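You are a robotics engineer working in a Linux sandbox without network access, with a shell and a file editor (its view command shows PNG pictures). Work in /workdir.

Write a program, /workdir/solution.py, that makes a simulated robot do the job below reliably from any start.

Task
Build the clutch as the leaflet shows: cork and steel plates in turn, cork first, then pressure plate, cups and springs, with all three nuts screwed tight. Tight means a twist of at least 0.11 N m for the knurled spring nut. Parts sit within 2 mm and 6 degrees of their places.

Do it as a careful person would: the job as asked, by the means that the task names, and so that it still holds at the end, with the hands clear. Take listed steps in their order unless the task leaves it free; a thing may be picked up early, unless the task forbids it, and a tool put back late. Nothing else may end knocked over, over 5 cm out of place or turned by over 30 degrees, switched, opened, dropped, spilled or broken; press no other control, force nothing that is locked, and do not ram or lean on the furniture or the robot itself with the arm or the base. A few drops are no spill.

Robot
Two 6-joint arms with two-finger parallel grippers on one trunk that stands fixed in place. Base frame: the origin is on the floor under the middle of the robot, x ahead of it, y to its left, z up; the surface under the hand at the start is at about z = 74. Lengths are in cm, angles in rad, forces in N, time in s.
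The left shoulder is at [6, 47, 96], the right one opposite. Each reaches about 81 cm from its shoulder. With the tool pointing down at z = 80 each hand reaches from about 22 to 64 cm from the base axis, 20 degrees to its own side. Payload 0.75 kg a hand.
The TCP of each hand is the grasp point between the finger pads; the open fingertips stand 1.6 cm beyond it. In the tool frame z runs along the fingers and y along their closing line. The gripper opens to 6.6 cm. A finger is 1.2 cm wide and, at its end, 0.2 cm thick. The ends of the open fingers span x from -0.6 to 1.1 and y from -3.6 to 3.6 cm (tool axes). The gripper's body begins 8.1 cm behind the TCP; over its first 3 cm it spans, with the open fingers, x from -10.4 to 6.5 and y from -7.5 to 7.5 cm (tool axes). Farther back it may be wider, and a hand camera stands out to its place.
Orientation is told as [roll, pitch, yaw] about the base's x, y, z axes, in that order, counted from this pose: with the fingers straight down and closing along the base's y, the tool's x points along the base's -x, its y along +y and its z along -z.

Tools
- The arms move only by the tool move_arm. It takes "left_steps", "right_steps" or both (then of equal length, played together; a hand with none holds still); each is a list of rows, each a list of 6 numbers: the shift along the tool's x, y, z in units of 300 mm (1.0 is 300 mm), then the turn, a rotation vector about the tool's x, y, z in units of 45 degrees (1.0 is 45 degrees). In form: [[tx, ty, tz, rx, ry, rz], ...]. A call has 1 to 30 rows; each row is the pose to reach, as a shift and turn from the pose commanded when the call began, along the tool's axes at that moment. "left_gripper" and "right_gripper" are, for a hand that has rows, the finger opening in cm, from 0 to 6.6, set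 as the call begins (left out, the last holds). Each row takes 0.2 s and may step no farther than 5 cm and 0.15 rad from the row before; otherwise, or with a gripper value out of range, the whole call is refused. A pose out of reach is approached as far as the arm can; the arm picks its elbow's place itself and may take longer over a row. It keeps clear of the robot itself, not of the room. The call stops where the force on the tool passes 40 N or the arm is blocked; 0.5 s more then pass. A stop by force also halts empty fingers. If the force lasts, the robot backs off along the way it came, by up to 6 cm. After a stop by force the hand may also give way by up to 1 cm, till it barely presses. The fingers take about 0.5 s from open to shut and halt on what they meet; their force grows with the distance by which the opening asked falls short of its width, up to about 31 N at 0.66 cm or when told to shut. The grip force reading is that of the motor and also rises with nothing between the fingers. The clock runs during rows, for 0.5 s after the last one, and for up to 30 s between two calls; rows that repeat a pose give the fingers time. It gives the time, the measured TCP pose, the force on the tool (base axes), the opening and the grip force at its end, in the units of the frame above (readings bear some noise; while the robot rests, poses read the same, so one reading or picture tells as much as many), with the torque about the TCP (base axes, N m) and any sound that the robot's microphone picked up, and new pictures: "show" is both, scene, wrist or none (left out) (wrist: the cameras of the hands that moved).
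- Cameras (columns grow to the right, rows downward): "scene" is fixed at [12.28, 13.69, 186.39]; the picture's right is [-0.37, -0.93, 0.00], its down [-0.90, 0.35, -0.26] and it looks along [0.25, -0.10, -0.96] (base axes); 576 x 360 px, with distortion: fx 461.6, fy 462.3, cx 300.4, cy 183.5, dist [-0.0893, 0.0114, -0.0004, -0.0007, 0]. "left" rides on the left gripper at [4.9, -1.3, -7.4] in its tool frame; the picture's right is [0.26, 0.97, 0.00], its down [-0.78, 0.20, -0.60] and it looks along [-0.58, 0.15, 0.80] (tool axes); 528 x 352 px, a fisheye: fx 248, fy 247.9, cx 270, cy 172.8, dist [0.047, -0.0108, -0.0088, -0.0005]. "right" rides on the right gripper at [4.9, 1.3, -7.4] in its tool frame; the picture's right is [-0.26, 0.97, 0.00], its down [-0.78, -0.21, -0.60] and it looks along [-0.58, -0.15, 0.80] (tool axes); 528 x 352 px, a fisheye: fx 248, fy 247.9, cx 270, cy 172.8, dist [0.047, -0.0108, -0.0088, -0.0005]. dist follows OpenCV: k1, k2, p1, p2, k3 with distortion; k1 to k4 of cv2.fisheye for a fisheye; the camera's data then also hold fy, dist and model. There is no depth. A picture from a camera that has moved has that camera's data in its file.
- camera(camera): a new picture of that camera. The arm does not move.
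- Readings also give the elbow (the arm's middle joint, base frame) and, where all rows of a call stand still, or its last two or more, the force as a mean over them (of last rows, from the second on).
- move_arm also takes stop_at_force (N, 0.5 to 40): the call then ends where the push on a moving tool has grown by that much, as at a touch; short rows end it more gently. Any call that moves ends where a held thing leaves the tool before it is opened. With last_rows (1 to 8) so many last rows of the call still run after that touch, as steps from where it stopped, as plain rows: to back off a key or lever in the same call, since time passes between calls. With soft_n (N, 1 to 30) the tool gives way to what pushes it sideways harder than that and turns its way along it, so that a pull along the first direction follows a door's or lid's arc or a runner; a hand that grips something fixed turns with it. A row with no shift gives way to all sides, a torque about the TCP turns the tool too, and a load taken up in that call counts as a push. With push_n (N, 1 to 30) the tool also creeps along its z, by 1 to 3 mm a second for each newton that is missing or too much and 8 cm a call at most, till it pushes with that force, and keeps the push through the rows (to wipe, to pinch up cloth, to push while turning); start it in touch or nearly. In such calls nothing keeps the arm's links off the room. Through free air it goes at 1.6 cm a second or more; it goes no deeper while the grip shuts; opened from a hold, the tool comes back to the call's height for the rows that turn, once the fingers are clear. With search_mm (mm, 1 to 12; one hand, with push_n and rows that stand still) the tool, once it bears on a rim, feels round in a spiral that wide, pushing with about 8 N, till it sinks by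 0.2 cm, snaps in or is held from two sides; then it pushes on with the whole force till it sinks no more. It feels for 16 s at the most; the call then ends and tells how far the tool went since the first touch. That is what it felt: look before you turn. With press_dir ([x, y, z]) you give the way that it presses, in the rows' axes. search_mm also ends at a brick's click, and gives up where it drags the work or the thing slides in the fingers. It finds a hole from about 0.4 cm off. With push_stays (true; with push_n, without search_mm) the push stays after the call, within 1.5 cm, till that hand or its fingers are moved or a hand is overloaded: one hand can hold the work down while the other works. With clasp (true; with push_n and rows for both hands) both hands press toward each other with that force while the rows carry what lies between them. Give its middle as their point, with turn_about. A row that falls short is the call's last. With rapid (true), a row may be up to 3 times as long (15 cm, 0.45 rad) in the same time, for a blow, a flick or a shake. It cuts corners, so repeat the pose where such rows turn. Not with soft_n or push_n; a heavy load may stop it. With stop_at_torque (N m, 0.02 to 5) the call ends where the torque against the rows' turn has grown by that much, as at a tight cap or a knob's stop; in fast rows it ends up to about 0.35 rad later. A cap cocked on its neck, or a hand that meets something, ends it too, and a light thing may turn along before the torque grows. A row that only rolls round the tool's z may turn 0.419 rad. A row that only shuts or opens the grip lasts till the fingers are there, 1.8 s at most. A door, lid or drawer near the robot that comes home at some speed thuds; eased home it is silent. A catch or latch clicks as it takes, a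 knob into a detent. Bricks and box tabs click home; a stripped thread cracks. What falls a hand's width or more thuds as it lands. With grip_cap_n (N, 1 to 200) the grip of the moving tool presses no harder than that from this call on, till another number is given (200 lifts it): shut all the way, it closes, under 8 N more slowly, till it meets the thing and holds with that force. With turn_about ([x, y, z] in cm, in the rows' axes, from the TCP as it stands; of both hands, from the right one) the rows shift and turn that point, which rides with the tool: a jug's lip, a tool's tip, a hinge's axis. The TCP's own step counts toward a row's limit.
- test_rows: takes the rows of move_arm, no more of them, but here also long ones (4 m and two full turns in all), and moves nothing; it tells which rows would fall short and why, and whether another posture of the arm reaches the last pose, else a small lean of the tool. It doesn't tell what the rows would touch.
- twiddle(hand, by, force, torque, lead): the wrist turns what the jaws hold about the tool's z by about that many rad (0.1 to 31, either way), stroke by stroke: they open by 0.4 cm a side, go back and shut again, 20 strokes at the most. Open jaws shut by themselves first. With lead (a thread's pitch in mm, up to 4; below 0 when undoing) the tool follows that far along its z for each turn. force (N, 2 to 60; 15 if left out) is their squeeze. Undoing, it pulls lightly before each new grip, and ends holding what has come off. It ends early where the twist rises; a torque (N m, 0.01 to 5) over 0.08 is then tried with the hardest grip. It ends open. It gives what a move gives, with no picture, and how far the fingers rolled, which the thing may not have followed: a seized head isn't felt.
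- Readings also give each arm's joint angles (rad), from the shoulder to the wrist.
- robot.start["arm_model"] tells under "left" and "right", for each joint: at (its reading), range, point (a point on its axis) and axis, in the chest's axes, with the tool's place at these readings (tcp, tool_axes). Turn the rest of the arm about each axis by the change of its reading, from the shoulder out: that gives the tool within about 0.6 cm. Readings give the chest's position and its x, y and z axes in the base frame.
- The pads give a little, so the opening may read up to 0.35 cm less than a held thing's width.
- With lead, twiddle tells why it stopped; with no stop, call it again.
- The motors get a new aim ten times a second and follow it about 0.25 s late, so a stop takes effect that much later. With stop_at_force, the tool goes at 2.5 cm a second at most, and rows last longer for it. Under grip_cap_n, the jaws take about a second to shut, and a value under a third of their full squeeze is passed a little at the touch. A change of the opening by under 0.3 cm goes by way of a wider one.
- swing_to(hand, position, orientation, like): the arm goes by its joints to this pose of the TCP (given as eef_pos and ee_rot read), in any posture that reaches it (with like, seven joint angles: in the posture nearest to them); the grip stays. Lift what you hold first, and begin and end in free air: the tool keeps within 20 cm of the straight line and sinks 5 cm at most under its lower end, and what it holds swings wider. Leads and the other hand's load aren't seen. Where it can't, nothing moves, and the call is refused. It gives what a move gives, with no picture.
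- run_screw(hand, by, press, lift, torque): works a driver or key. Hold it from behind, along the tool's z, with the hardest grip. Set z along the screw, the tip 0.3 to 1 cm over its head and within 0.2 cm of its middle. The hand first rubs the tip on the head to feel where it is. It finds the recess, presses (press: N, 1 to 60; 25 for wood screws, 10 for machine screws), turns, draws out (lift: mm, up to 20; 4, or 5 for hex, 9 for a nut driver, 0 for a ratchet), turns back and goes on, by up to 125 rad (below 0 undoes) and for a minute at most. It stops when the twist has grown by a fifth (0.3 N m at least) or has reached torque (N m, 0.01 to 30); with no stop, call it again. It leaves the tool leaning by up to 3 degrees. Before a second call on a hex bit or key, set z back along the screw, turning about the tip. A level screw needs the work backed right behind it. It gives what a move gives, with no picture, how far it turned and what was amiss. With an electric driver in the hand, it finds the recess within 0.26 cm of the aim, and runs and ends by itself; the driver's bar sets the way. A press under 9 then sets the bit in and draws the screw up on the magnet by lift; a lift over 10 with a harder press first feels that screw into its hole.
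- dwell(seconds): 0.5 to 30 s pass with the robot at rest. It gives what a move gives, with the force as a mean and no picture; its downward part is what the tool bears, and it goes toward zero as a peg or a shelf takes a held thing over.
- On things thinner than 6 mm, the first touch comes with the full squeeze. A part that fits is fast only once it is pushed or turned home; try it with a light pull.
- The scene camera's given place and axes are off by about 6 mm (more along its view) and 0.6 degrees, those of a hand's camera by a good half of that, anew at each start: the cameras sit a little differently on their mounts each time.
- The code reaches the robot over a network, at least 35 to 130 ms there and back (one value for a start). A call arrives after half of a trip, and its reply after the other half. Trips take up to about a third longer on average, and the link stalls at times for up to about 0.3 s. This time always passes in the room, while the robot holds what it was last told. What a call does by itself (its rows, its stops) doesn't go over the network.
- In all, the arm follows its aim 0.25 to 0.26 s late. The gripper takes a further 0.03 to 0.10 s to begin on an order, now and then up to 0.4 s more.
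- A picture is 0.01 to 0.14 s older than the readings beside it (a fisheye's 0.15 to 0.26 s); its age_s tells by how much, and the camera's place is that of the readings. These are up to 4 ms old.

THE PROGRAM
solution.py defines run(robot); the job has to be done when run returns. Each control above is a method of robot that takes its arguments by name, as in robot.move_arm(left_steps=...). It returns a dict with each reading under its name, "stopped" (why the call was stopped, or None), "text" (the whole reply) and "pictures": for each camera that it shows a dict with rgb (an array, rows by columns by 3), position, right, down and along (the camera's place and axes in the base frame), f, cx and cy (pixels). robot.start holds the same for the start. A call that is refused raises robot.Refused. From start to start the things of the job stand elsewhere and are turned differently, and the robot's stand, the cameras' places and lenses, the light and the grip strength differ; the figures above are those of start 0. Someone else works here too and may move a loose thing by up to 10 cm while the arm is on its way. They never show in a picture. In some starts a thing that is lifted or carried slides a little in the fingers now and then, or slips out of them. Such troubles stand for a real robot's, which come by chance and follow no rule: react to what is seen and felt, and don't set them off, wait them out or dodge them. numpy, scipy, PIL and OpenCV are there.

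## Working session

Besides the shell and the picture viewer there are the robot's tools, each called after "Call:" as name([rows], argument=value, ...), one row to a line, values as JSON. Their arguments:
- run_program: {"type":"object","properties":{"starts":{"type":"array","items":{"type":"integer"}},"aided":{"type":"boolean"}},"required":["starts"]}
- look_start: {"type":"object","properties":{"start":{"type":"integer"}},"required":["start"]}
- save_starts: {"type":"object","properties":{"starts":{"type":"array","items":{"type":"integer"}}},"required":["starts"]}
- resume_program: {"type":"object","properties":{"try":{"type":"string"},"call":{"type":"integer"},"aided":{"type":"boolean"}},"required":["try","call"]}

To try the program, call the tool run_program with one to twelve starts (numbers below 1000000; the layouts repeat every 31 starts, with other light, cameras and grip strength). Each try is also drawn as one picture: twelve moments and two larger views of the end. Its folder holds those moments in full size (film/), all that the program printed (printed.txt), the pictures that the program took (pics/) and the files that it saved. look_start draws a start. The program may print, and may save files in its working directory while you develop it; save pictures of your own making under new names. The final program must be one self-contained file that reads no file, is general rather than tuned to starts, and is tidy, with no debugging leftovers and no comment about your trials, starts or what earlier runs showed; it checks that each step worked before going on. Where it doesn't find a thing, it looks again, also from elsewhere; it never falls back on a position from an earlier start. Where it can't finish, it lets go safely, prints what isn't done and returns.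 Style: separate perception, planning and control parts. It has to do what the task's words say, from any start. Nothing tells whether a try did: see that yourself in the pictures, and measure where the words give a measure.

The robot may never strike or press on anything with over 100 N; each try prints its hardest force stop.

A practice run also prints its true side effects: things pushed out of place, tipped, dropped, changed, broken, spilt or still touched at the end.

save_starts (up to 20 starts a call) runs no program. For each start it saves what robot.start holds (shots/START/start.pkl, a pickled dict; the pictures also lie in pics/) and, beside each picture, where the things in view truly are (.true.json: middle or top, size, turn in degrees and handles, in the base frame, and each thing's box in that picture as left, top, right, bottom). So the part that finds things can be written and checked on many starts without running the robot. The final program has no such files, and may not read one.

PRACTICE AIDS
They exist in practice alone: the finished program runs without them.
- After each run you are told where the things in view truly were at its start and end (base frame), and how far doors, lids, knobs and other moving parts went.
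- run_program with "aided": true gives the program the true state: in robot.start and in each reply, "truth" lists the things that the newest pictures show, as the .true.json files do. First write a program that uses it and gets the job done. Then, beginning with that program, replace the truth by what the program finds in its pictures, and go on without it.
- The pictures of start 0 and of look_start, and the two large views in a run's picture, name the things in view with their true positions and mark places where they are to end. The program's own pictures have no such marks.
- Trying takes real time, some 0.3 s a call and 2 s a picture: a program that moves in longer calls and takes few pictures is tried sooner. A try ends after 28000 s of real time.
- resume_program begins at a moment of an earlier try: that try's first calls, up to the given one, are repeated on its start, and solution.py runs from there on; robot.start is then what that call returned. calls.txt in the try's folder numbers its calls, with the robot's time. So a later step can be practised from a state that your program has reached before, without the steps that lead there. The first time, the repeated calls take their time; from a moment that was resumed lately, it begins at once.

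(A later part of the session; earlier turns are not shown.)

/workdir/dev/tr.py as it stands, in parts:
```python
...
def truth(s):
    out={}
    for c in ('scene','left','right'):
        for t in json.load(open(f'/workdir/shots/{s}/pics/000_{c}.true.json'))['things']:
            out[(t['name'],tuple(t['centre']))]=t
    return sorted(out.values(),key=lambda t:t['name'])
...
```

```bash
cd /workdir; cat src/c_vision.py src/d_calibration.py
```

```text
# --------------------------------------------------------------------------
# Perception: pictures, and fitting shapes to them
# --------------------------------------------------------------------------

Fit = namedtuple("Fit", "pose information support count")
WIDE_SPREADS = (8, 6, 5, 4, 3, 2, 1.5, 1, 0.8)


class Picture:
    """One picture of a hand's fisheye camera, taken from the pose `camera`."""

    def __init__(self, data, camera):
        self.camera = camera
        self.focal = np.array([data["f"], data["fy"]], np.float32)
        self.centre = np.array([data["cx"], data["cy"]], np.float32)
        self.lens = [float(k) for k in data["dist"]]
        self.colour = cv2.GaussianBlur(data["rgb"].astype(np.float32), (0, 0), 0.5)
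        self.slope_x = cv2.Scharr(self.colour, -1, 1, 0, scale=1 / 32)
        self.slope_y = cv2.Scharr(self.colour, -1, 0, 1, scale=1 / 32)
        lit = (data["rgb"].max(axis=2) > 12).astype(np.uint8)
        rim = cv2.convexHull(cv2.findNonZero(cv2.erode(lit, np.ones((3, 3), np.uint8))))
        self.free = cv2.fillConvexPoly(np.zeros_like(lit), rim, 1)
        self.free = cv2.erode(self.free, np.ones((5, 5), np.uint8), borderValue=0)
        grain = np.linalg.norm(self.slope_x, axis=2)[self.free > 0]
        self.faint = max(3.0, 3.0 * np.percentile(grain, 40))
        self.directions = {}

    def distorted(self, angle):
        square, k = angle * angle, self.lens
        return 1 + square * (k[0] + square * (k[1] + square * (k[2] + square * k[3])))

    def pixels(self, points):
        """Pixels of points given in the camera's frame."""
        radius = np.hypot(points[..., 0], points[..., 1]) + 1e-9
        angle = np.minimum(np.arctan2(radius, points[..., 2]), 1.35)
        return points[..., :2] * (angle * self.distorted(angle) / radius)[..., None] * self.focal + self.centre

    def project(self, points):
        """Pixels of points given in the base frame."""
        return self.pixels(apply(inverse(self.camera), points))

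    def rays(self, pixels):
        """Directions of pixels in the base frame."""
        flat = (np.asarray(pixels, float) - self.centre) / self.focal
        radius = np.linalg.norm(flat, axis=-1) + 1e-9
        angle = radius
        for _ in range(6):
            angle = radius / self.distorted(np.minimum(angle, 1.35))
        rays = np.concatenate([flat * (np.sin(angle) / radius)[..., None], np.cos(angle)[..., None]], -1)
        return rays @ self.camera[:3, :3].T

    def on_level(self, pixels, height):
        """Where pixels lie if they show something at this height."""
        rays = self.rays(pixels)
        length = (height - self.camera[2, 3]) / np.minimum(rays[..., 2], -1e-3)
        return self.camera[:3, 3] + rays * length[..., None]

    def eye_in(self, frame):
        return apply(inverse(frame), self.camera[:3, 3])

    def hide(self, hull, margin=3):
        """Leaves out what a convex body, given by its corners in the base frame, covers."""
        share = np.linspace(0, 1, 4)[:, None, None, None]
        points = hull[None, :, None] * share + hull[None, None, :] * (1 - share)
        outline = cv2.convexHull(np.round(self.project(points.reshape(-1, 3))).astype(np.int32))
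        cv2.fillConvexPoly(self.free, outline, 0)
        cv2.polylines(self.free, [outline], True, 0, 2 * margin)

    def shows(self, pixels):
        return sample(self.free, pixels, cv2.INTER_NEAREST) > 0

    def edge_directions(self, blur):
        if blur not in self.directions:
            self.directions[blur] = edge_directions(self.slope_x, self.slope_y, self.free, self.faint, blur)
        return self.directions[blur]


class LevelView:
    """A patch of a picture laid out on a level plane: rows run along x, columns along y."""

    def __init__(self, picture, centre, reach, pitch):
        count = int(reach / pitch)
        steps = np.arange(-count, count + 1, dtype=np.float32) * pitch
        self.points = np.stack(np.broadcast_arrays(
            centre[0] + steps[:, None], centre[1] + steps[None, :], np.float32(centre[2])), -1).astype(np.float32)
        pixels = picture.project(self.points)
        self.pitch, self.faint = pitch, picture.faint
        self.free = picture.shows(pixels).astype(np.float32)
        shrink = pitch * picture.focal[0] / np.linalg.norm(picture.camera[:3, 3] - centre)
        self.colour = sample(cv2.GaussianBlur(picture.colour, (0, 0), 0.3 * shrink + 0.1), pixels)

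    def matches(self, outline, yaws, blur, count):
        """The poses at which a flat line drawing best matches the picture's edges."""
        field = edge_directions(cv2.Scharr(self.colour, -1, 0, 1, scale=1 / 32),
                                cv2.Scharr(self.colour, -1, 1, 0, scale=1 / 32),
                                self.free, self.faint, blur / self.pitch)
        layers = [np.ascontiguousarray(field[..., 0]), np.ascontiguousarray(field[..., 1]), self.free]
        scores = []
        for yaw in yaws:
            points, tangents = (rows @ rot_z(yaw).T for rows in outline)
            cells = np.round(points[:, :2] / self.pitch).astype(int)
            half = np.abs(cells).max(axis=0)
            stencil = np.zeros((3, *(2 * half + 1)), np.float32)
            x, y = tangents[:, 0], tangents[:, 1]
            for layer, values in zip(stencil, (y * y - x * x, -2 * x * y, 1)):
                np.add.at(layer, tuple((cells + half).T), values)
            even, odd, shown = (cv2.filter2D(layer, -1, kernel, borderType=cv2.BORDER_CONSTANT)
                                for layer, kernel in zip(layers, stencil))
            scores.append((even + odd) / (shown + 0.4 * len(points)))
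        best, which = np.max(scores, axis=0), np.argmax(scores, axis=0)
        size = 2 * int(max(2 * blur, 0.6) / self.pitch) + 1
        peaks = np.argwhere(best >= cv2.dilate(best, np.ones((size, size), np.uint8)))
        peaks = peaks[np.argsort(-best[tuple(peaks.T)])][:count]
        return [(best[i, j], flat_pose(*self.points[i, j], yaws[which[i, j]])) for i, j in peaks]


def edge_directions(slope_x, slope_y, free, faint, blur):
    """Cosine and sine of twice the direction across the edges, weighted by their presence."""
    xx, yy, xy = (np.einsum("ijk,ijk->ij", a, b) for a, b in (
        (slope_x, slope_x), (slope_y, slope_y), (slope_x, slope_y)))
    weight = free / (xx + yy + np.float32(2 * faint ** 2))
    return cv2.GaussianBlur(np.dstack([(xx - yy) * weight, 2 * xy * weight]), (0, 0), blur)


def sample(image, pixels, method=cv2.INTER_LINEAR):
    grid = np.ascontiguousarray(pixels, np.float32)
    grid = grid.reshape(-1, 1, 2) if grid.ndim < 3 else grid.reshape(-1, *grid.shape[-2:])
    return cv2.remap(image, grid, None, method).reshape(pixels.shape[:-1] + image.shape[2:])


def disc(radius):
    steps = np.arange(-int(radius), int(radius) + 1)
    return (np.hypot(steps[:, None], steps) <= radius).astype(np.float32)


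def edge_scores(picture, shape, poses, blur=1.5):
    """How well a shape's edges match the picture at each of some poses close to each other."""
    poses = np.asarray(poses)
    points, tangents, seen = shape.edges(picture.eye_in(poses[len(poses) // 2]))
    keep = np.flatnonzero(seen)[::1 + seen.sum() // 260]
    points, tangents, scores = points[keep].astype(np.float32), tangents[keep].astype(np.float32), []
    for local in np.array_split((inverse(picture.camera) @ poses).astype(np.float32), 1 + len(poses) // 300):
        turns = local[:, :3, :3].transpose(0, 2, 1)
        places = points @ turns + local[:, None, :3, 3]
        pixels = picture.pixels(places)
        x, y = np.moveaxis(picture.pixels(places + 0.02 * tangents @ turns) - pixels, -1, 0)
        field = sample(picture.edge_directions(blur), pixels)
        match = (field[..., 0] * (y * y - x * x) - field[..., 1] * 2 * x * y) / (x * x + y * y + 1e-9)
        scores.append(match.sum(axis=1) / (picture.shows(pixels).sum(axis=1) + 0.25 * len(keep)))
    return np.concatenate(scores)


def slid(start, reach, spacing, yaws=(0.0,)):
    """Poses on a level grid round a pose, each turned about its own z by the yaws."""
    count = int(round(reach / spacing))
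    shifts = np.arange(-count, count + 1) * spacing
    turned = np.array([start @ pose(rot_z(yaw)) for yaw in yaws])
    poses = np.tile(turned, (len(shifts), len(shifts), 1, 1, 1))
    poses[..., 0, 3] += shifts[:, None, None]
    poses[..., 1, 3] += shifts[None, :, None]
    return poses.reshape(-1, 4, 4)


def edge_offsets(picture, place, points, tangents, spread):
    """Looks across each model edge for the picture's edges.

    Gives the offsets in pixels, their weights, how the offsets answer a step of the
    shape, and how well each point is borne out where it stands.
    """
    local = inverse(picture.camera) @ place
    places = apply(local, points)
    pixels = picture.pixels(places)
    motion = np.stack([(picture.pixels(places + 1e-3 * local[:3, k]) - pixels) / 1e-3 for k in range(3)], -1)
    along = unit(np.einsum("nij,nj->ni", motion, tangents))
    across = np.c_[along[:, 1], -along[:, 0]]
    pull = np.einsum("ni,nij->nj", across, motion)
    reach = 2.5 * spread + 1.5
    offsets = np.linspace(-reach, reach, 2 * int(min(reach / 0.5, max(12, reach))) + 1)
    probes = pixels[:, None] + offsets[None, :, None] * across[:, None]
    slope_x, slope_y = sample(picture.slope_x, probes), sample(picture.slope_y, probes)
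    normal = np.linalg.norm(slope_x * across[:, :1, None] + slope_y * across[:, 1:, None], axis=2)
    skew = np.linalg.norm(slope_x * along[:, :1, None] + slope_y * along[:, 1:, None], axis=2)
    before, here, after = normal[:, :-2], normal[:, 1:-1], normal[:, 2:]
    peak = (here > before) & (here >= after) & picture.shows(probes)[:, 1:-1]
    nudge = np.clip(0.5 * (after - before) / np.maximum(2 * here - before - after, 1e-6), -0.5, 0.5)
    found = offsets[1:-1] + nudge * (offsets[1] - offsets[0])
    strength = peak * np.maximum(here ** 2 - 3 * skew[:, 1:-1] ** 2, 0)
    strength /= strength + picture.faint ** 2 + 0.1 * strength.max(axis=1, keepdims=True)
    chance = strength * np.exp(-0.5 * (found / spread) ** 2)
    total = chance.sum(axis=1) + 1e-9
    mean = (chance * found).sum(axis=1) / total
    variance = (chance * found ** 2).sum(axis=1) / total - mean ** 2
    weight = total / (total + 0.25) / (variance + 0.15 + 0.1 * spread ** 2)
    borne = (strength * np.exp(-0.5 * (found / 0.7) ** 2)).max(axis=1)
    return mean, weight, np.c_[pull, np.cross(points, pull)], borne


def doubt(shift, rise, lean, spin):
    """Information matrix of a guessed pose from its spreads in cm and degrees."""
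    return np.diag(1 / np.array([shift, shift, rise, lean * DEG, lean * DEG, spin * DEG]) ** 2)


def fit_shape(picture, shape, guess, prior, spreads=(2.5, 2, 1.5, 1, 0.8, 0.7), start=None):
    """Draws a shape onto the picture's edges; `prior` tells how far the guess is trusted."""
    place = guess if start is None else start
    for spread in spreads:
        points, tangents, seen = shape.edges(picture.eye_in(place))
        seen = seen & picture.shows(picture.project(apply(place, points)))
        if seen.sum() < 8:
            return Fit(guess, np.zeros((6, 6)), 0.0, 0)
        for _ in range(2):
            offset, weight, answer, borne = edge_offsets(picture, place, points[seen], tangents[seen], spread)
            weighted = 0.15 * answer.T * weight
            information = weighted @ answer
            step = np.linalg.solve(information + prior, weighted @ offset + prior @ step_between(place, guess))
            place = place @ step_pose(step)
    return Fit(place, information, borne.mean(), int(seen.sum()))


def find_fingertips(picture, tool, gap):
    """Fits the fingertips near where the tool is thought to be."""
    shape, shifts = Fingertips(gap), np.arange(-0.8, 0.81, 0.1)
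    poses = tool @ np.array([pose(None, shift) for shift in itertools.product(shifts, shifts, shifts[2::3])])
    return fit_shape(picture, shape, tool, doubt(0.3, 0.3, 0.35, 0.35),
                     start=poses[np.argmax(edge_scores(picture, shape, poses, 2))])


def merit(fit):
    """How surely a fit shows its shape: well borne out along much of its edges."""
    return fit.support * fit.count / (fit.count + 25)


def find_tray(picture, tray, centre, reach):
    """Looks for a tray near a point on the table; the camera's pose may be far off."""
    view = LevelView(picture, centre + tray.top * UP, reach + tray.size, 0.4)
    matches = view.matches(tray.outline(), np.arange(-20, 21, 4) * DEG, 0.7, 2)
    return max((fit_shape(picture, tray, raised(place, -tray.top), doubt(2, 2, 4, 3), WIDE_SPREADS)
                for _, place in matches), key=merit)


def find_leaflet(picture, leaflet, guess):
    poses = slid(guess, 16, 1.0, np.arange(-16, 17, 4) * DEG)
    best = np.argsort(-edge_scores(picture, leaflet, poses, 4))[:40:8]
    return max((fit_shape(picture, leaflet, poses[k], doubt(2, 0.3, 0.5, 3), WIDE_SPREADS) for k in best), key=merit)


def turned_fit(picture, shape, guess, prior):
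    """Fits a round shape whose centre is about known but not its turn."""
    period = 2 * np.pi / shape.symmetry
    poses = slid(guess, 0.2, 0.2, np.arange(-period / 2, period / 2, 3 * DEG))
    start = poses[np.argmax(edge_scores(picture, shape, poses, 1.0))]
    return fit_shape(picture, shape, start, prior)


def find_plates(picture, shape, centre, reach, count, prior):
    """Fits of a kind of plate that lies about level with a point and within reach of it."""
    view = LevelView(picture, centre, reach + 6, 0.16)
    return [turned_fit(picture, shape, place, prior)
            for score, place in view.matches(shape.outline(), [0.0], 0.16, count) if score > 0.12]


def nearby_fit(picture, shape, guess, prior, reach=0.6):
    """Fits a shape that lies close to a guess."""
    poses = slid(guess, reach, 0.15, (-2 * DEG, 0, 2 * DEG))
    return fit_shape(picture, shape, guess, prior, start=poses[np.argmax(edge_scores(picture, shape, poses))])


def find_basket(picture, basket, centre, reach):
    """Looks for the basket near a point on the table: first for its blue base, then for its wall."""
    view = LevelView(picture, centre + basket.base_top * UP, reach + 8, 0.4)
    blue = view.free * (view.colour[..., 2] > 1.2 * view.colour[..., 0] + 4)
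    around = cv2.filter2D(blue, -1, disc(9.5 / view.pitch), borderType=cv2.BORDER_CONSTANT)
    base = view.points[around >= 0.9 * around.max()].mean(axis=0)
    view = LevelView(picture, np.array([*base[:2], TABLE + basket.wall_top]), 11, 0.16)
    fits = [turned_fit(picture, basket, raised(place, -basket.wall_top), doubt(0.6, 0.5, 1, 3))
            for _, place in view.matches(basket.outline(), [0.0], 0.16, 3)]
    best = max(fits, key=merit)
    return max((fit_shape(picture, basket, best.pose @ pose(rot_z(k * np.pi / 3)), doubt(0.6, 0.5, 1, 3))
                for k in range(6)), key=merit)


# --------------------------------------------------------------------------
# Perception: how far the hands and their cameras truly are from the readings
# --------------------------------------------------------------------------

Sighting = namedtuple("Sighting", "hand joints landmark view covariance")
Shot = namedtuple("Shot", "hand joints gap data")


class Thing:
    """Something in the room: its shape and where it was last seen."""

    def __init__(self, shape, place):
        self.shape, self.pose = shape, place


def read_tool(reply, hand):
    rotation = Rotation.from_euler("xyz", reply[hand + "_ee_rot"]).as_matrix()
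    return pose(rotation @ DOWNWARD, reply[hand + "_eef_pos"])


def read_camera(data):
    rotation = Rotation.from_matrix(np.c_[data["right"], data["down"], data["along"]])
    return pose(rotation.as_matrix(), data["position"])


def swings(axes, points, frame):
    """The steps of a frame, in its own axes, for turns about some axes through points."""
    return np.c_[np.cross(axes, frame[:3, 3] - points) @ frame[:3, :3], axes @ frame[:3, :3]].T


class Calibration:
    """Fits each arm's errors to its sightings of landmarks that stand on the table.

    An arm has six joint offsets, three sags under its weight and six errors of its camera's mount.
    """

    SAGGING = [1, 2, 4]
    SPREADS = np.r_[[3 * DEG] * 6, [0.5 * DEG] * 3, [0.3] * 3, [0.35 * DEG] * 3]
    JOINT_NOISE = 0.0015
    MOST_SIGHTINGS = 90

    def __init__(self, start):
        self.linkage, self.mount, self.errors, self.prior = {}, {}, {}, {}
        self.sightings = []
        for hand, side in SIDES.items():
            self.linkage[hand] = linkage = Linkage(start["arm_model"][hand], np.array(start["chest position"]))
            self.mount[hand] = inverse(read_tool(start, hand)) @ read_camera(start["pictures"][hand])
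            self.errors[hand] = np.zeros(15)
            information = np.diag(self.SPREADS ** -2)
            usual = pose(DOWNWARD, (42, 25 * side, 85))
            tip = swings(*linkage.axes(linkage.joints(usual)), usual)[:3] / 0.7
            information[:6, :6] += tip.T @ tip
            self.prior[hand] = information, np.zeros(15)

    def offsets(self, hand, joints):
        offsets = self.errors[hand][:6].copy()
        offsets[self.SAGGING] += self.errors[hand][6:9] * self.linkage[hand].levers(joints)
        return offsets

    def tool(self, hand, joints):
        """The true pose of a tool at these joint readings."""
        return self.linkage[hand].forward(joints + self.offsets(hand, joints))

    def lens(self, hand):
        """The camera's pose in its tool's frame."""
        return self.mount[hand] @ step_pose(self.errors[hand][9:])

    def joints(self, hand, tool, least_elbow=0.0):
        """The joint readings at which a tool truly has this pose."""
        true = self.linkage[hand].joints(tool, least_elbow)
        return true - self.offsets(hand, true - self.offsets(hand, true))

    def picture(self, shot):
        """A shot as a picture at its true pose, with the fingers masked out."""
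        tool = self.tool(shot.hand, shot.joints)
        picture = Picture(shot.data, tool @ self.lens(shot.hand))
        for hull in Fingertips(shot.gap).hulls():
            picture.hide(apply(tool, hull))
        return picture

    def learn_mount(self, shot):
        """Finds how the camera sits from the fingertips in its picture."""
        mount = self.mount[shot.hand]
        fit = find_fingertips(Picture(shot.data, mount), np.eye(4), shot.gap)
        if fit.support < 0.5:
            return False
        errors = step_between(mount, inverse(fit.pose) @ mount)
        answer = self.mount_answer(mount, np.eye(4))
        information = answer.T @ fit.information @ answer + np.diag(self.SPREADS[9:] ** -2)
        self.errors[shot.hand][9:] = self.prior[shot.hand][1][9:] = errors
        self.prior[shot.hand][0][9:, 9:] = information
        return True

    @staticmethod
    def mount_answer(camera, seen):
        axes = camera[:3, :3].T
        return np.c_[np.r_[(axes @ seen[:3, :3]).T, np.zeros((3, 3))], swings(axes, camera[:3, 3], seen)]

    def note(self, shot, picture, landmark, fit):
        covariance = np.linalg.inv(fit.information + doubt(5, 5, 10, 10))
        view = inverse(picture.camera) @ fit.pose
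        self.sightings.append(Sighting(shot.hand, shot.joints, landmark, view, covariance))
        if len(self.sightings) > self.MOST_SIGHTINGS:
            self.sightings.pop(self.most_redundant())

    def most_redundant(self):
        joints = np.array([sighting.joints for sighting in self.sightings])
        same = np.array([[a.landmark is b.landmark and a.hand == b.hand for a in self.sightings]
                         for b in self.sightings])
        distance = np.linalg.norm(joints[:, None] - joints[None], axis=2)
        return int(np.argmin(np.where(np.triu(same, 1), distance, np.inf).min(axis=1)))

    def linearised(self, sighting):
        """A sighting's miss, its weight, and how it answers the arm's errors and the landmark's place."""
        hand, joints, linkage = sighting.hand, sighting.joints, self.linkage[sighting.hand]
        true = joints + self.offsets(hand, joints)
        camera = linkage.forward(true) @ self.lens(hand)
        seen = camera @ sighting.view
        by_joints = swings(*linkage.axes(true), seen)
        by_arm = np.c_[by_joints, by_joints[:, self.SAGGING] * linkage.levers(joints),
                       self.mount_answer(camera, seen)]
        by_landmark = -np.eye(6)[:, [0, 1, 5]]
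        weight = np.linalg.inv(sighting.covariance + self.JOINT_NOISE ** 2 * by_joints @ by_joints.T
                               + np.linalg.inv(doubt(0.03, 0.04, 0.08, 0.08)))
        return step_between(seen, sighting.landmark.pose), weight, np.c_[by_arm, by_landmark]

    def solve(self, rounds=2):
        landmarks = list({id(sighting.landmark): sighting.landmark for sighting in self.sightings}.values())
        first = {hand: 15 * k for k, hand in enumerate(SIDES)}
        size = 30 + 3 * len(landmarks)
        for remaining in reversed(range(rounds)):
            information, pull = 1e-6 * np.eye(size), np.zeros(size)
            for hand, (prior, mean) in self.prior.items():
                span = slice(first[hand], first[hand] + 15)
                information[span, span] += prior
                pull[span] += prior @ (mean - self.errors[hand])
            for sighting in self.sightings:
                miss, weight, answer = self.linearised(sighting)
                weight = weight / (1 + miss @ weight @ miss / (20 * 3 ** remaining))
                columns = np.r_[first[sighting.hand] + np.arange(15),
                                30 + 3 * landmarks.index(sighting.landmark) + np.arange(3)]
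                information[np.ix_(columns, columns)] += answer.T @ weight @ answer
                pull[columns] += answer.T @ weight @ miss
            step = np.linalg.solve(information, pull)
            for hand in SIDES:
                self.errors[hand] += step[first[hand]:first[hand] + 15]
            for landmark, (x, y, yaw) in zip(landmarks, step[30:].reshape(-1, 3)):
                landmark.pose = landmark.pose @ flat_pose(x, y, 0, yaw)
```

```bash
cd /workdir; cat src/h_space.py src/k_arm.py exp/e1.py exp/e2.py dev/lib.py dev/harness.py build.sh
```

```text
# --------------------------------------------------------------------------
# Planning: where a hand can be, and how it gets there
# --------------------------------------------------------------------------

def lattice(low, high, spacing):
    """Points on the faces of a box."""
    axes = [np.linspace(a, b, 2 + int((b - a) / spacing)) for a, b in zip(low, high)]
    points = np.array(list(itertools.product(*axes)))
    return points[box_distance(points, low, high) > -1e-6]


HAND_BODY = np.concatenate([
    lattice((-2.9, -7.5, -11), (2.9, 7.5, -7), 3), lattice((3.8, -2.9, -9), (6.6, 2.9, -6.2), 2.5),
    lattice((-10.5, -2.3, -15), (-5.5, 2.3, -10), 3), lattice((-3.5, -3.5, -23), (3.5, 3.5, -12), 5)])


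def finger_points(gap):
    """Points on both fingers, in the tool's frame."""
    shape, points = Fingertips(gap), []
    for side, rise in itertools.product((-1, 1), (0, 0.4, 0.9, 1.5, 2.2, 3, 4, 5, 6.5)):
        corners = shape.corners(side, rise)
        points += [corners, (corners[::2] + corners[1::2]) / 2]
    return np.concatenate(points)


def pointing(yaw, lean=0.0, toward=0.0):
    """A tool's rotation: its camera looks along yaw, and its fingers lean off the vertical toward a heading."""
    return rot_z(toward) @ rot_y(-lean) @ rot_z(yaw - toward) @ DOWNWARD


class Space:
    """Knows which poses the arms reach and how far these keep from the things on the table."""

    LOW = np.array([-2.0, -1.2, 0.3, -1.9, 0.3, -2.8])
    HIGH = np.array([2.0, 1.36, 2.75, 1.9, 2.12, 2.8])

    def __init__(self, scene):
        self.scene, self.calibration = scene, scene.calibration

    def bearing(self, hand, point):
        offset = point - self.calibration.linkage[hand].shoulder
        return np.arctan2(offset[1], offset[0])

    def strain(self, hand, tool):
        """How awkward a pose is for an arm; infinite where it is out of reach."""
        joints = self.calibration.joints(hand, tool)
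        room = np.minimum(joints - self.LOW, self.HIGH - joints)
        if room.min() < 0:
            return np.inf
        return np.sum(np.maximum(0.3 - room, 0)) + 0.08 * joints[3] ** 2 + 0.03 * joints[5] ** 2

    def clearance(self, points, ignore=(), enough=3.0):
        """The least distance from points to the table and the things on it."""
        least = min(points[:, 2].min() - TABLE, enough)
        for thing in self.scene.things():
            if thing not in ignore:
                near = np.linalg.norm(points - thing.pose[:3, 3], axis=1) < thing.shape.size + least
                if near.any():
                    least = min(least, thing.shape.distance(apply(inverse(thing.pose), points[near])).min())
        return least

    def view(self, hand, target, distance, spin=0.0):
        """A free pose whose camera sees a target clear of the fingers, the wrist turned by about spin."""
        bearing, points = self.bearing(hand, target), np.r_[HAND_BODY, finger_points(6.6)]
        eye, sight = self.calibration.lens(hand)[:3, 3], unit(np.array([-0.33, 0.09 * SIDES[hand], 1.0]))
        options = []
        for lean, twist, back in itertools.product(np.arange(-14, 56, 7) * DEG, np.arange(-2, 3) * 0.5, (0, 4, 8)):
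            rotation = pointing(bearing + spin + twist, lean, bearing)
            tool = pose(rotation, target - rotation @ (eye + (distance + back) * sight))
            slant = np.arccos(-(rotation @ sight)[2])
            options.append((self.strain(hand, tool) + slant + 0.3 * abs(twist) + 0.05 * back, len(options), tool))
        for cost, _, tool in sorted(options):
            if np.isfinite(cost) and self.clearance(apply(tool, points)) > 2:
                return tool
        return None

    def route(self, hand, start, goal, points):
        """Joint readings that lead from one posture to another, high enough for points that ride with the tool."""
        ends = [self.calibration.tool(hand, joints) for joints in (start, goal)]
        needed = min([2.0] + [self.clearance(apply(tool, points)) - 0.3 for tool in ends])
        best = (-np.inf, None)
        for level in (0, 84, 88, 92, 97, 103):
            corners = [self.calibration.joints(hand, raised(tool, level - tool[2, 3]), 0.35)
                       for tool in ends if level > tool[2, 3]]
            corners = [np.clip(joints, self.LOW, self.HIGH) for joints in corners] + [goal]
            least = min(self.clearance(apply(self.calibration.tool(hand, joints), points))
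                        for a, b in zip([start] + corners, corners)
                        for joints in np.linspace(a, b, 3 + int(np.abs(b - a) @ [20, 20, 12, 8, 8, 4])))
            if least >= needed:
                return corners
            best = max(best, (least, corners), key=lambda option: option[0])
        return best[1]


# --------------------------------------------------------------------------
# Control: one arm
# --------------------------------------------------------------------------

class Arm:
    """Moves one hand to true poses.

    A joint follows its aim only once that lies beyond the joint's friction (PLAY) and its
    sag, so the aims are led by that much; `slack` is where each aim lies within the play.
    """

    PLAY = np.array([4.5, 13, 7, 2, 2, 5]) * 1e-3
    SAG = np.array([-0.024, -0.02, 0.0])
    ROW_SHIFT, ROW_TURN, MOST_ROWS = 4.0, 0.13, 30

    def __init__(self, robot, hand, calibration):
        self.robot, self.hand, self.calibration = robot, hand, calibration
        self.linkage = calibration.linkage[hand]
        self.slack = np.zeros(6)
        self.read(robot.start)

    def read(self, reply):
        self.joints = self.linkage.joints(read_tool(reply, self.hand))
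        self.gap = reply[self.hand + "_finger_gap"]
        self.force = np.array(reply[self.hand + "_contact_force"])
        self.reply = reply

    def tool(self):
        return self.calibration.tool(self.hand, self.joints)

    def joints_for(self, tool):
        return self.calibration.joints(self.hand, tool)

    def aim(self, joints, slack):
        aim = joints + slack
        aim[Calibration.SAGGING] += self.SAG * self.linkage.levers(joints)
        return aim

    def follow(self, path, gap=None, rest=0, **options):
        """Passes through joint readings, one a row, and stays at the last for `rest` more rows."""
        while len(path) + rest > self.MOST_ROWS:
            part = self.MOST_ROWS - rest - 2
            self.follow(path[:part], gap, **{**options, "show": "none"})
            path, gap = path[part:], None
        start = self.linkage.forward(self.aim(self.joints, self.slack))
        slack, before, rows = self.slack, self.joints, []
        for joints in path:
            moving = np.abs(joints - before) > 4e-4
            slack = np.where(moving, self.PLAY * np.sign(joints - before), slack)
            before = np.where(moving, joints, before)
            step = step_between(start, self.linkage.forward(self.aim(before, slack)))
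            rows.append(list(np.r_[step[:3] / 30, step[3:] / (np.pi / 4)]))
        if gap is not None:
            options[self.hand + "_gripper"] = float(np.clip(gap, 0, 6.6))
        self.read(self.robot.move_arm(**{self.hand + "_steps": rows + rows[-1:] * rest}, **options))
        self.slack = np.clip(slack + before - self.joints, -self.PLAY, self.PLAY)
        return self.reply["stopped"] is None

    def rows_for(self, start, end, stride):
        step = step_between(start, end)
        return 1 + int(max(np.linalg.norm(step[:3]) / stride, np.linalg.norm(step[3:]) / self.ROW_TURN))

    def glide(self, tool, stride=2.0, **options):
        """Goes straight to a pose."""
        start = self.tool()
        count = self.rows_for(start, tool, stride)
        return self.follow([self.joints_for(blend(start, tool, (k + 1) / count)) for k in range(count)], **options)

    def travel(self, waypoints, **options):
        """Goes through joint readings, easing in and out."""
        corners = np.array([self.joints] + list(waypoints))
        fine = np.concatenate([np.linspace(a, b, 20, endpoint=False) for a, b in zip(corners, corners[1:])]
                              + [corners[-1:]])
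        tools = [self.linkage.forward(joints) for joints in fine]
        steps = np.array([step_between(a, b) for a, b in zip(tools, tools[1:])])
        costs = np.maximum(np.linalg.norm(steps[:, :3], axis=1) / self.ROW_SHIFT,
                           np.linalg.norm(steps[:, 3:], axis=1) / self.ROW_TURN) + 1e-9
        progress = np.r_[0, np.cumsum(costs)]
        count = int(progress[-1] + 3)
        pace = np.minimum(np.minimum(np.arange(count), np.arange(count)[::-1]) * 0.35 + 0.3, 1.0)
        marks = np.cumsum(pace) / pace.sum() * progress[-1]
        return self.follow(np.array([np.interp(marks, progress, column) for column in fine.T]).T, **options)

    def settle(self, tool, within=0.06, tries=6):
        """Corrects the hand's place till the readings put it at a pose."""
        for _ in range(tries):
            miss = self.tool()[:3, 3] - tool[:3, 3]
            if np.hypot(miss[0], miss[1]) < within and abs(miss[2]) < 2 * within:
                return True
            self.follow([self.joints_for(tool)])
        return False

    def grip(self, gap, **options):
        self.follow([self.joints], gap, rest=2, **options)

    def shot(self):
        """The picture of the last reply."""
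        return Shot(self.hand, self.joints, self.gap, self.reply["pictures"][self.hand])


class Scene:
    def __init__(s,start): s.calibration=Calibration(start);s.trays={};s.basket=None;s.leaflet=None;s.parts=[]
    def things(s): return list(s.trays.values())+[t for t in (s.basket,s.leaflet) if t]+s.parts
def standing(p): return flat_pose(p[0,3],p[1,3],TABLE,yaw_of(p))
class X:
    def __init__(s,robot):
        s.robot=robot;s.scene=Scene(robot.start);s.cal=s.scene.calibration;s.space=Space(s.scene)
        s.arms={h:Arm(robot,h,s.cal) for h in SIDES};s.truth={}
    def go(s,arm,tool,extra=None,**kw):
        pts=np.r_[HAND_BODY,finger_points(arm.gap)]
        if extra is not None: pts=np.r_[pts,extra]
        return arm.travel(s.space.route(arm.hand,arm.joints,arm.joints_for(tool),pts),**kw)
    def park(s,arm): s.go(arm,pose(DOWNWARD,(32,50*SIDES[arm.hand],100)))
    def marks(s,shot,wide=False):
        pic=s.cal.picture(shot);out=[]
        for t in list(s.scene.trays.values())+([s.scene.basket] if s.scene.basket else []):
            P=t.shape.edges(pic.eye_in(t.pose))[0]
            if pic.shows(pic.project(apply(t.pose,P))).mean()<.35: continue
            f=nearby_fit(pic,t.shape,t.pose,doubt(1,1,2,2))
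            if wide and t is not s.scene.basket: f=max(f,find_tray(pic,t.shape,t.pose[:3,3],5),key=merit)
            d=step_between(t.pose,f.pose);out.append('%s %.2f %.2f %.1f'%(t.shape.name[:2],merit(f),np.linalg.norm(d[:3]),np.linalg.norm(d[3:])/DEG))
            if merit(f)>(.4 if t is s.scene.basket else .55): s.cal.note(shot,pic,t,f)
        s.cal.solve(3 if wide else 1);note(shot.hand,out)
    def look(s,arm,target,dist,spin=0,**kw):
        T=s.space.view(arm.hand,np.array(target,float),dist,spin)
        if T is None: note('no view',target);return None
        s.go(arm,T,rest=2,show='wrist',**kw);note('miss',step_between(T,arm.tool())[:3],arm.reply['stopped'])
        return arm.shot()
    def survey(s):
        sc,cal=s.scene,s.cal
        for h,side in SIDES.items():
            arm=s.arms[h];sh=arm.shot();cal.learn_mount(sh);pic=cal.picture(sh)
            f=find_tray(pic,Tray(side),np.array([48,10+32*side,TABLE]),22);note('tray',merit(f))
            sc.trays[h]=Thing(Tray(side),standing(f.pose));cal.note(sh,pic,sc.trays[h],f)
        cal.solve(4)
        mid=(sc.trays['left'].pose[:3,3]+sc.trays['right'].pose[:3,3])/2
        sc.leaflet=Thing(Leaflet(),flat_pose(mid[0]+15,mid[1],TABLE))
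        s.park(s.arms['right'])
        for h,side in SIDES.items():
            arm=s.arms[h];T=sc.trays[h].pose
            for k,(x,y,d,spin) in enumerate([(0,-3,36,0),(-10,4,30,-.7),(7,4,30,.7),(0,-31,34,0),(-14,-24,30,.5),(10,-24,30,-.5),(0,-3,28,1.6),(0,-3,28,-1.6)]):
                sh=s.look(arm,apply(T,(x,y*side,1)),d,spin*side)
                if sh is None: continue
                s.marks(sh,k<2)
                if k==3 and h=='left':
                    pic=cal.picture(sh);f=find_basket(pic,Basket(),mid,16);note('basket',merit(f),f.pose[:3,3],yaw_of(f.pose)/DEG)
                    assert merit(f)>.38
                    sc.basket=Thing(Basket(),standing(f.pose))
                    arm.glide(pose(pointing(0,15*DEG),(mid[0]-10,mid[1]+8,102)) if s.space.strain(h,pose(pointing(0,15*DEG),(mid[0]-10,mid[1]+8,102)))<9 else arm.tool(),rest=2,show='wrist')
                    f=find_leaflet(cal.picture(arm.shot()),Leaflet(),flat_pose(mid[0]+18,mid[1],TABLE));note('leaflet',f.support,f.count,f.pose[:3,3],yaw_of(f.pose)/DEG)
                    sc.leaflet.pose=standing(f.pose)
            s.park(arm)
        cal.solve(3)
        for h in SIDES: note(h,cal.errors[h][:9]/DEG,cal.errors[h][9:12],cal.errors[h][12:]/DEG)
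        note('chi',np.array([m@w@m for m,w,_ in map(cal.linearised,cal.sightings)]).round(0))
def run(robot):
    robot=Logged(robot);x=X(robot);x.survey()
    print('survey calls',robot.n,'cpu',time.process_time())
    things=[]
    for name,kw,r in [pickle.load(f) for f in [open('log.pkl','rb')] for _ in range(robot.n+1)]:
        for t in r.get('truth',[]):
            things=[o for o in things if np.linalg.norm(np.array(o['centre'])-t['centre'])>.6 or o['name']!=t['name']]+[t]
    pickle.dump((x.scene,things),open('state.pkl','wb')) if 0 else None
    small=[t for t in things if t['size'][0]<3]
    print(len(small),[(t['name'][-3:],t['tilt']) for t in small if t['tilt']])
    for h in SIDES:
        arm=x.arms[h]
        for t in things:
            c=np.array(t['centre'])
            if (c[1]>-3)!=(h=='left') or 'basket' in t['name'] or 'cork' in t['name'] and c[0]>x.scene.trays['left'].pose[0,3]: continue
            for d,sp in ((9,0),(4,.9)) if t in small else ((9,0),):
                note(t['name'],c);sh=x.look(arm,c,d,sp)
                if sh and d==4:
                    T=raised(arm.tool(),1)
                    for k in range(4):
                        arm.follow([arm.joints_for(T)]);note('  settle',arm.tool()[:3,3]-T[:3,3])
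        x.park(arm)
    print('calls',robot.n,'cpu',time.process_time())
import os,glob,pickle,json,sys
os.environ['OPENBLAS_NUM_THREADS']='1'
for f in sorted(glob.glob('/workdir/src/*.py')): exec(compile(open(f).read(),f,'exec'))
from mont import load,grid,save,up
np.set_printoptions(suppress=True,linewidth=200,precision=2)
def read_cam(d):
    u,_,v=np.linalg.svd(np.c_[d['right'],d['down'],d['along']]);return pose(u@v,d['position'])
def overlay(pic,items,k=3,crop=None,mask=False,gamma=1):
    im=(255*(np.clip(pic.colour,0,255)/255)**gamma).astype(np.uint8)
    if mask: im[pic.free==0]=im[pic.free==0]//2+np.array([0,0,100],np.uint8)
    im=up(im,k).copy();U=[]
    for it,col in zip(items,[(0,255,0),(255,0,255),(0,255,255),(255,255,0)]*9):
        P,D,s=it[0].edges(pic.eye_in(it[1]));u=pic.project(apply(it[1],P[s]));u=u[pic.shows(u)];U.append(u)
        for a in u: cv2.circle(im,tuple(int(v) for v in ((a+.5)*k-.5)*4),3,col,-1,cv2.LINE_AA,2)
    if crop:
        u=np.concatenate(U);c=((u.min(0)+u.max(0))/2 if len(u) else np.array([264,100]))
        x0=int(np.clip(c[0]-crop[0]/2,0,528-crop[0]));y0=int(np.clip(c[1]-crop[1]/2,0,352-crop[1]))
        im=im[y0*k:(y0+crop[1])*k,x0*k:(x0+crop[0])*k]
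    return np.ascontiguousarray(im)
def label(im,t):
    cv2.putText(im,t,(3,14),0,.5,(0,0,0),3);cv2.putText(im,t,(3,14),0,.5,(255,255,0),1);return im
def shape_bundle(views,names,prior,spreads=(2,1.5,1,1,.8,.7,.7),sig=.3):
    """views: [pic, shape, guess, pose]; tunes class attributes"""
    cls=type(views[0][1]);x0=np.array([getattr(cls,n) for n in names],float)
    for sp in spreads:
        H=np.eye(len(names))/sig**2;x=np.array([getattr(cls,n) for n in names],float);b=H@(x0-x)
        for v in views:
            pic,sh,g,T=v;f=fit_shape(pic,sh,g,prior,(sp,),T);v[3]=T=f.pose
            eye=pic.eye_in(T);P,D,s=sh.edges(eye);s=s&pic.shows(pic.project(apply(T,P)))
            if s.sum()<8: continue
            m,w,J,_=edge_offsets(pic,T,P[s],D[s],sp);S=[];w=w*.15
            for n in names:
                a=getattr(cls,n);setattr(cls,n,a+1e-4);S.append(np.sum(J[:,:3]*(sh.edges(eye)[0]-P)[s],1)/1e-4);setattr(cls,n,a)
            S=np.array(S).T;A=np.linalg.inv(J.T*w@J+prior);C=S.T*w@J
            H+=S.T*w@S-C@A@C.T;b+=S.T*w@m-C@A@(J.T*w@m+prior@step_between(T,g))
        for n,v in zip(names,x+np.linalg.solve(H,b)): setattr(cls,n,float(v))
    print(', '.join('%s %.3f(%.3f)'%(n,getattr(cls,n),e) for n,e in zip(names,np.sqrt(np.diag(np.linalg.inv(H))))))
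def start_pic(S,h):
    d=S['pictures'][h];pic=Picture(d,read_cam(d));f=find_fingertips(pic,read_tool(S,h),S[h+'_finger_gap'])
    for hull in Fingertips(S[h+'_finger_gap']).hulls(): pic.hide(apply(f.pose,hull))
    return pic
def read_log(path):
    L=[]
    with open(glob.glob('/workdir/runs/%s/log.pkl'%path)[0],'rb') as f:
        while True:
            try: L.append(pickle.load(f))
            except EOFError: return L
def shots_of(L,cal):
    return [Shot(h,cal.linkage[h].joints(read_tool(r,h)),r[h+'_finger_gap'],r['pictures'][h]) for n,kw,r in L if isinstance(r,dict) for h in SIDES if h in r.get('pictures',{})]
def standing(p): return flat_pose(p[0,3],p[1,3],TABLE,yaw_of(p))
def calibrate(L,most=40):
    S=L[0][2];cal=Calibration(S);SH=shots_of(L,cal);tr={};B=None
    for sh in SH[:2]:
        side=SIDES[sh.hand];cal.learn_mount(sh);pic=cal.picture(sh);f=find_tray(pic,Tray(side),np.array([48,10+32*side,74.]),22)
        tr[sh.hand]=Thing(Tray(side),standing(f.pose));cal.note(sh,pic,tr[sh.hand],f)
    cal.solve(4)
    for k,sh in enumerate(SH[2:most]):
        pic=cal.picture(sh)
        for t in tr.values():
            if pic.shows(pic.project(apply(t.pose,t.shape.edges(None)[0]))).mean()<.35: continue
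            f=nearby_fit(pic,t.shape,t.pose,doubt(1,1,2,2))
            if merit(f)<.6: f=max(f,find_tray(pic,t.shape,t.pose[:3,3],5),key=merit)
            if merit(f)>.55: cal.note(sh,pic,t,f)
        cal.solve(2)
    return cal,SH,tr
def all_truth(L):
    things=[]
    for n,kw,r in L:
        for t in (r.get('truth',[]) if isinstance(r,dict) else []):
            things=[o for o in things if np.linalg.norm(np.array(o['centre'])-t['centre'])>.6 or o['name']!=t['name']]+[t]
    return things
KIND={'cork plate':CorkPlate,'steel plate':SteelPlate,'pressure plate':PressurePlate,'spring cup':Cup,'clutch spring':Spring,'knurled spring nut':Nut}


# ---- development harness ----
import pickle, time, os, sys
np.set_printoptions(suppress=True, linewidth=200, precision=2)
class Logged:
    def __init__(s, robot):
        s.r = robot; s.Refused = robot.Refused; s.start = robot.start; s.n = 0
        s.f = open('log.pkl', 'wb'); pickle.dump(('start', {}, robot.start), s.f); s.f.flush()
    def __getattr__(s, name):
        def call(**kw):
            s.n += 1
            try: r = getattr(s.r, name)(**kw)
            except s.Refused as e:
                pickle.dump((name, kw, str(e)), s.f); s.f.flush(); raise
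            pickle.dump((name, kw, r), s.f); s.f.flush(); s.last = r
            return r
        return call
_notes = open('notes.txt', 'w', buffering=1)
def note(*a): print(*a, file=_notes)
#!/bin/bash
# build.sh            -> final solution.py ;  build.sh exp.py -> solution.py with harness + experiment
cd /workdir
if [ -z "$1" ]; then cat src/*.py > solution.py; else (echo "import os;os.environ['OPENBLAS_NUM_THREADS']='1'"; cat src/*.py dev/harness.py "$@") > solution.py; fi
python3 -m py_compile solution.py && wc -l solution.py
```

```bash
cd /workdir; cat dev/mont.py dev/tr.py; ls v | tail -30; ls shots/11 shots/11/pics; cat exp/e3.py
```

```text
import sys,cv2,numpy as np,pickle
def load(s): return pickle.load(open(f'/workdir/shots/{s}/start.pkl','rb'))
def grid(ims,cols):
    h=max(i.shape[0] for i in ims);w=max(i.shape[1] for i in ims)
    rows=(len(ims)+cols-1)//cols
    o=np.zeros((rows*h,cols*w,3),np.uint8)
    for k,i in enumerate(ims):
        o[k//cols*h:k//cols*h+i.shape[0],k%cols*w:k%cols*w+i.shape[1]]=i
    return o
def save(n,rgb): cv2.imwrite('/workdir/v/'+n+'.png',rgb[...,::-1])
def up(i,k): return cv2.resize(i,None,fx=k,fy=k,interpolation=cv2.INTER_CUBIC)
import json,glob
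def truth(s):
    out={}
    for c in ('scene','left','right'):
        for t in json.load(open(f'/workdir/shots/{s}/pics/000_{c}.true.json'))['things']:
            out[(t['name'],tuple(t['centre']))]=t
    return sorted(out.values(),key=lambda t:t['name'])
if __name__=='__main__':
  for s in range(4):
    print('--',s)
    for t in truth(s): print(t['name'],t['centre'],t['size'],t['yaw'],t['tilt'],t['foot_top_z'],{k:v for k,v in t.items() if k not in('name','centre','size','yaw','tilt','foot_top_z','box')})
a.png
b.png
c.png
shots/11:
pics
start.pkl

shots/11/pics:
000_left.json
000_left.png
000_left.true.json
000_right.json
000_right.png
000_right.true.json
000_scene.json
000_scene.png
000_scene.true.json
def run(robot):
    robot=Logged(robot);x=X(robot);x.survey();arm=x.arms['left'];B=x.scene.basket
    T=pose(pointing(x.space.bearing('left',B.pose[:3,3])),B.pose[:3,3]+[0,0,14])
    x.go(arm,T,rest=2,show='wrist');x.marks(arm.shot());out=[];cum=np.zeros(3)
    def raw(rows,tag):
        nonlocal cum
        R=[list(np.r_[T[:3,:3].T@np.array(v)/30,0,0,0]) for v in rows];cum=cum+rows[-1]
        arm.read(robot.move_arm(left_steps=R+R[-1:],show='wrist'))
        pic=x.cal.picture(arm.shot());f=nearby_fit(pic,B.shape,B.pose,doubt(1,1,2,2))
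        true=B.pose@inverse(f.pose)@arm.tool()
        a,b=step_between(T,arm.tool()),step_between(T,true)
        note(tag,'cmd',cum*10,'read',T[:3,:3]@a[:3]*10,a[3:]*1e3,'true-read',T[:3,:3]@(b-a)[:3]*10,(b-a)[3:]*1e3,'%.2f'%f.support)
    u=heading(x.space.bearing('left',B.pose[:3,3]));v=np.cross(UP,u);note(u)
    for d,tag,st in ((u,'rad',.15),(v,'tan',.15),(UP,'up',.3)):
        for sg,n in ((1,5),(-1,9),(1,4)):
            for k in range(n): raw([d*st*sg],tag)
    for k in range(4): raw([np.zeros(3)],'still')
    print(x.cal.joints('left',T))
```

Call:
look_start(start=11)

```text
time: 0.0
left_eef_pos: [33.86, 24.55, 101.64]
left_ee_rot: [0.012, 0.014, -0.003]
left_contact_force: [-0.4, 0.5, 0.2]
left_wrist_torque: [-0.03, 0.03, -0.01]
left_finger_gap: 6.6
left_finger_force: 0.1
left_joint angles: [0.679, 0.017, 0.0, 1.696, 0.0, 1.447, 0.675]
left_elbow: [10.91, 42.72, 125.87]
right_eef_pos: [28.17, -6.26, 104.23]
right_ee_rot: [-0.019, 0.012, 0.005]
right_contact_force: [-0.1, -0.1, -0.1]
right_wrist_torque: [-0.02, -0.01, -0.04]
right_finger_gap: 6.6
right_finger_force: 0.1
right_joint angles: [1.072, 0.393, 0.0, 1.087, 0.002, 1.686, 1.066]
right_elbow: [14.13, -32.3, 121.41]
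chest position: [-0.01, 0.01, 96.0]
chest axes: [[1.0, 0.0, 0.0], [0.0, 1.0, 0.0], [0.0, 0.0, 1.0]]
pictures: runs/010_start11/pics/000_scene.png, runs/010_start11/pics/000_right.png, runs/010_start11/pics/000_left.png
```

View /workdir/runs/010_start11/pics/000_scene.png

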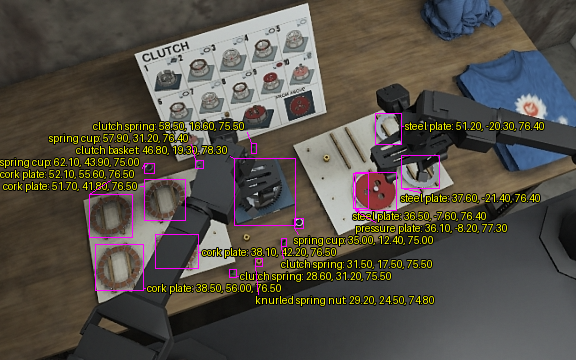

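```bash
cd /workdir; ls runs/010_start11/pics; cd dev; python3 -c "
from tr import truth
for t in truth(11): print(t['name'],t['centre'],t['size'],t['yaw'],t['tilt'],t['foot_top_z'])
"
```

```text
000_left.json
000_left.png
000_right.json
000_right.png
000_scene.json
000_scene.png
clutch basket [46.8, 19.3, 78.3] [15.2, 13.6, 8.6] -89.0 0 [74.0, 82.6]
clutch spring [28.6, 31.2, 75.5] [1.3, 1.3, 3.0] -101.0 0 [74.0, 77.0]
clutch spring [58.5, 16.6, 75.5] [1.3, 1.3, 3.0] -128.0 0 [74.0, 77.0]
clutch spring [31.5, 17.5, 75.5] [1.3, 1.3, 3.0] -71.0 0 [74.0, 77.0]
cork plate [38.1, 42.2, 76.5] [11.1, 10.2, 0.4] -83.0 0 [76.3, 76.6]
cork plate [51.7, 41.8, 76.5] [11.1, 10.2, 0.4] -71.0 0 [76.3, 76.6]
cork plate [38.5, 56.0, 76.5] [11.1, 10.2, 0.4] -98.0 0 [76.3, 76.6]
cork plate [52.1, 55.6, 76.5] [11.1, 10.2, 0.4] -77.0 0 [76.3, 76.6]
knurled spring nut [29.2, 24.5, 74.8] [1.5, 1.5, 1.6] 99.0 0 [74.0, 75.6]
pressure plate [36.1, -8.2, 77.3] [10.2, 10.2, 1.6] -129.0 0 [76.5, 78.1]
spring cup [57.9, 31.2, 76.4] [2.1, 2.1, 2.0] -151.0 0 [75.4, 77.4]
spring cup [35.0, 12.4, 75.0] [2.1, 2.1, 2.0] 104.0 0 [74.0, 76.0]
spring cup [62.1, 43.9, 75.0] [2.1, 2.1, 2.0] 12.0 0 [74.0, 76.0]
steel plate [36.5, -7.6, 76.4] [9.9, 9.9, 0.2] -99.0 0 [76.3, 76.5]
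steel plate [37.6, -21.4, 76.4] [9.9, 9.9, 0.2] -81.0 0 [76.3, 76.5]
steel plate [51.2, -20.3, 76.4] [9.9, 9.9, 0.2] -105.0 0 [76.3, 76.5]
```

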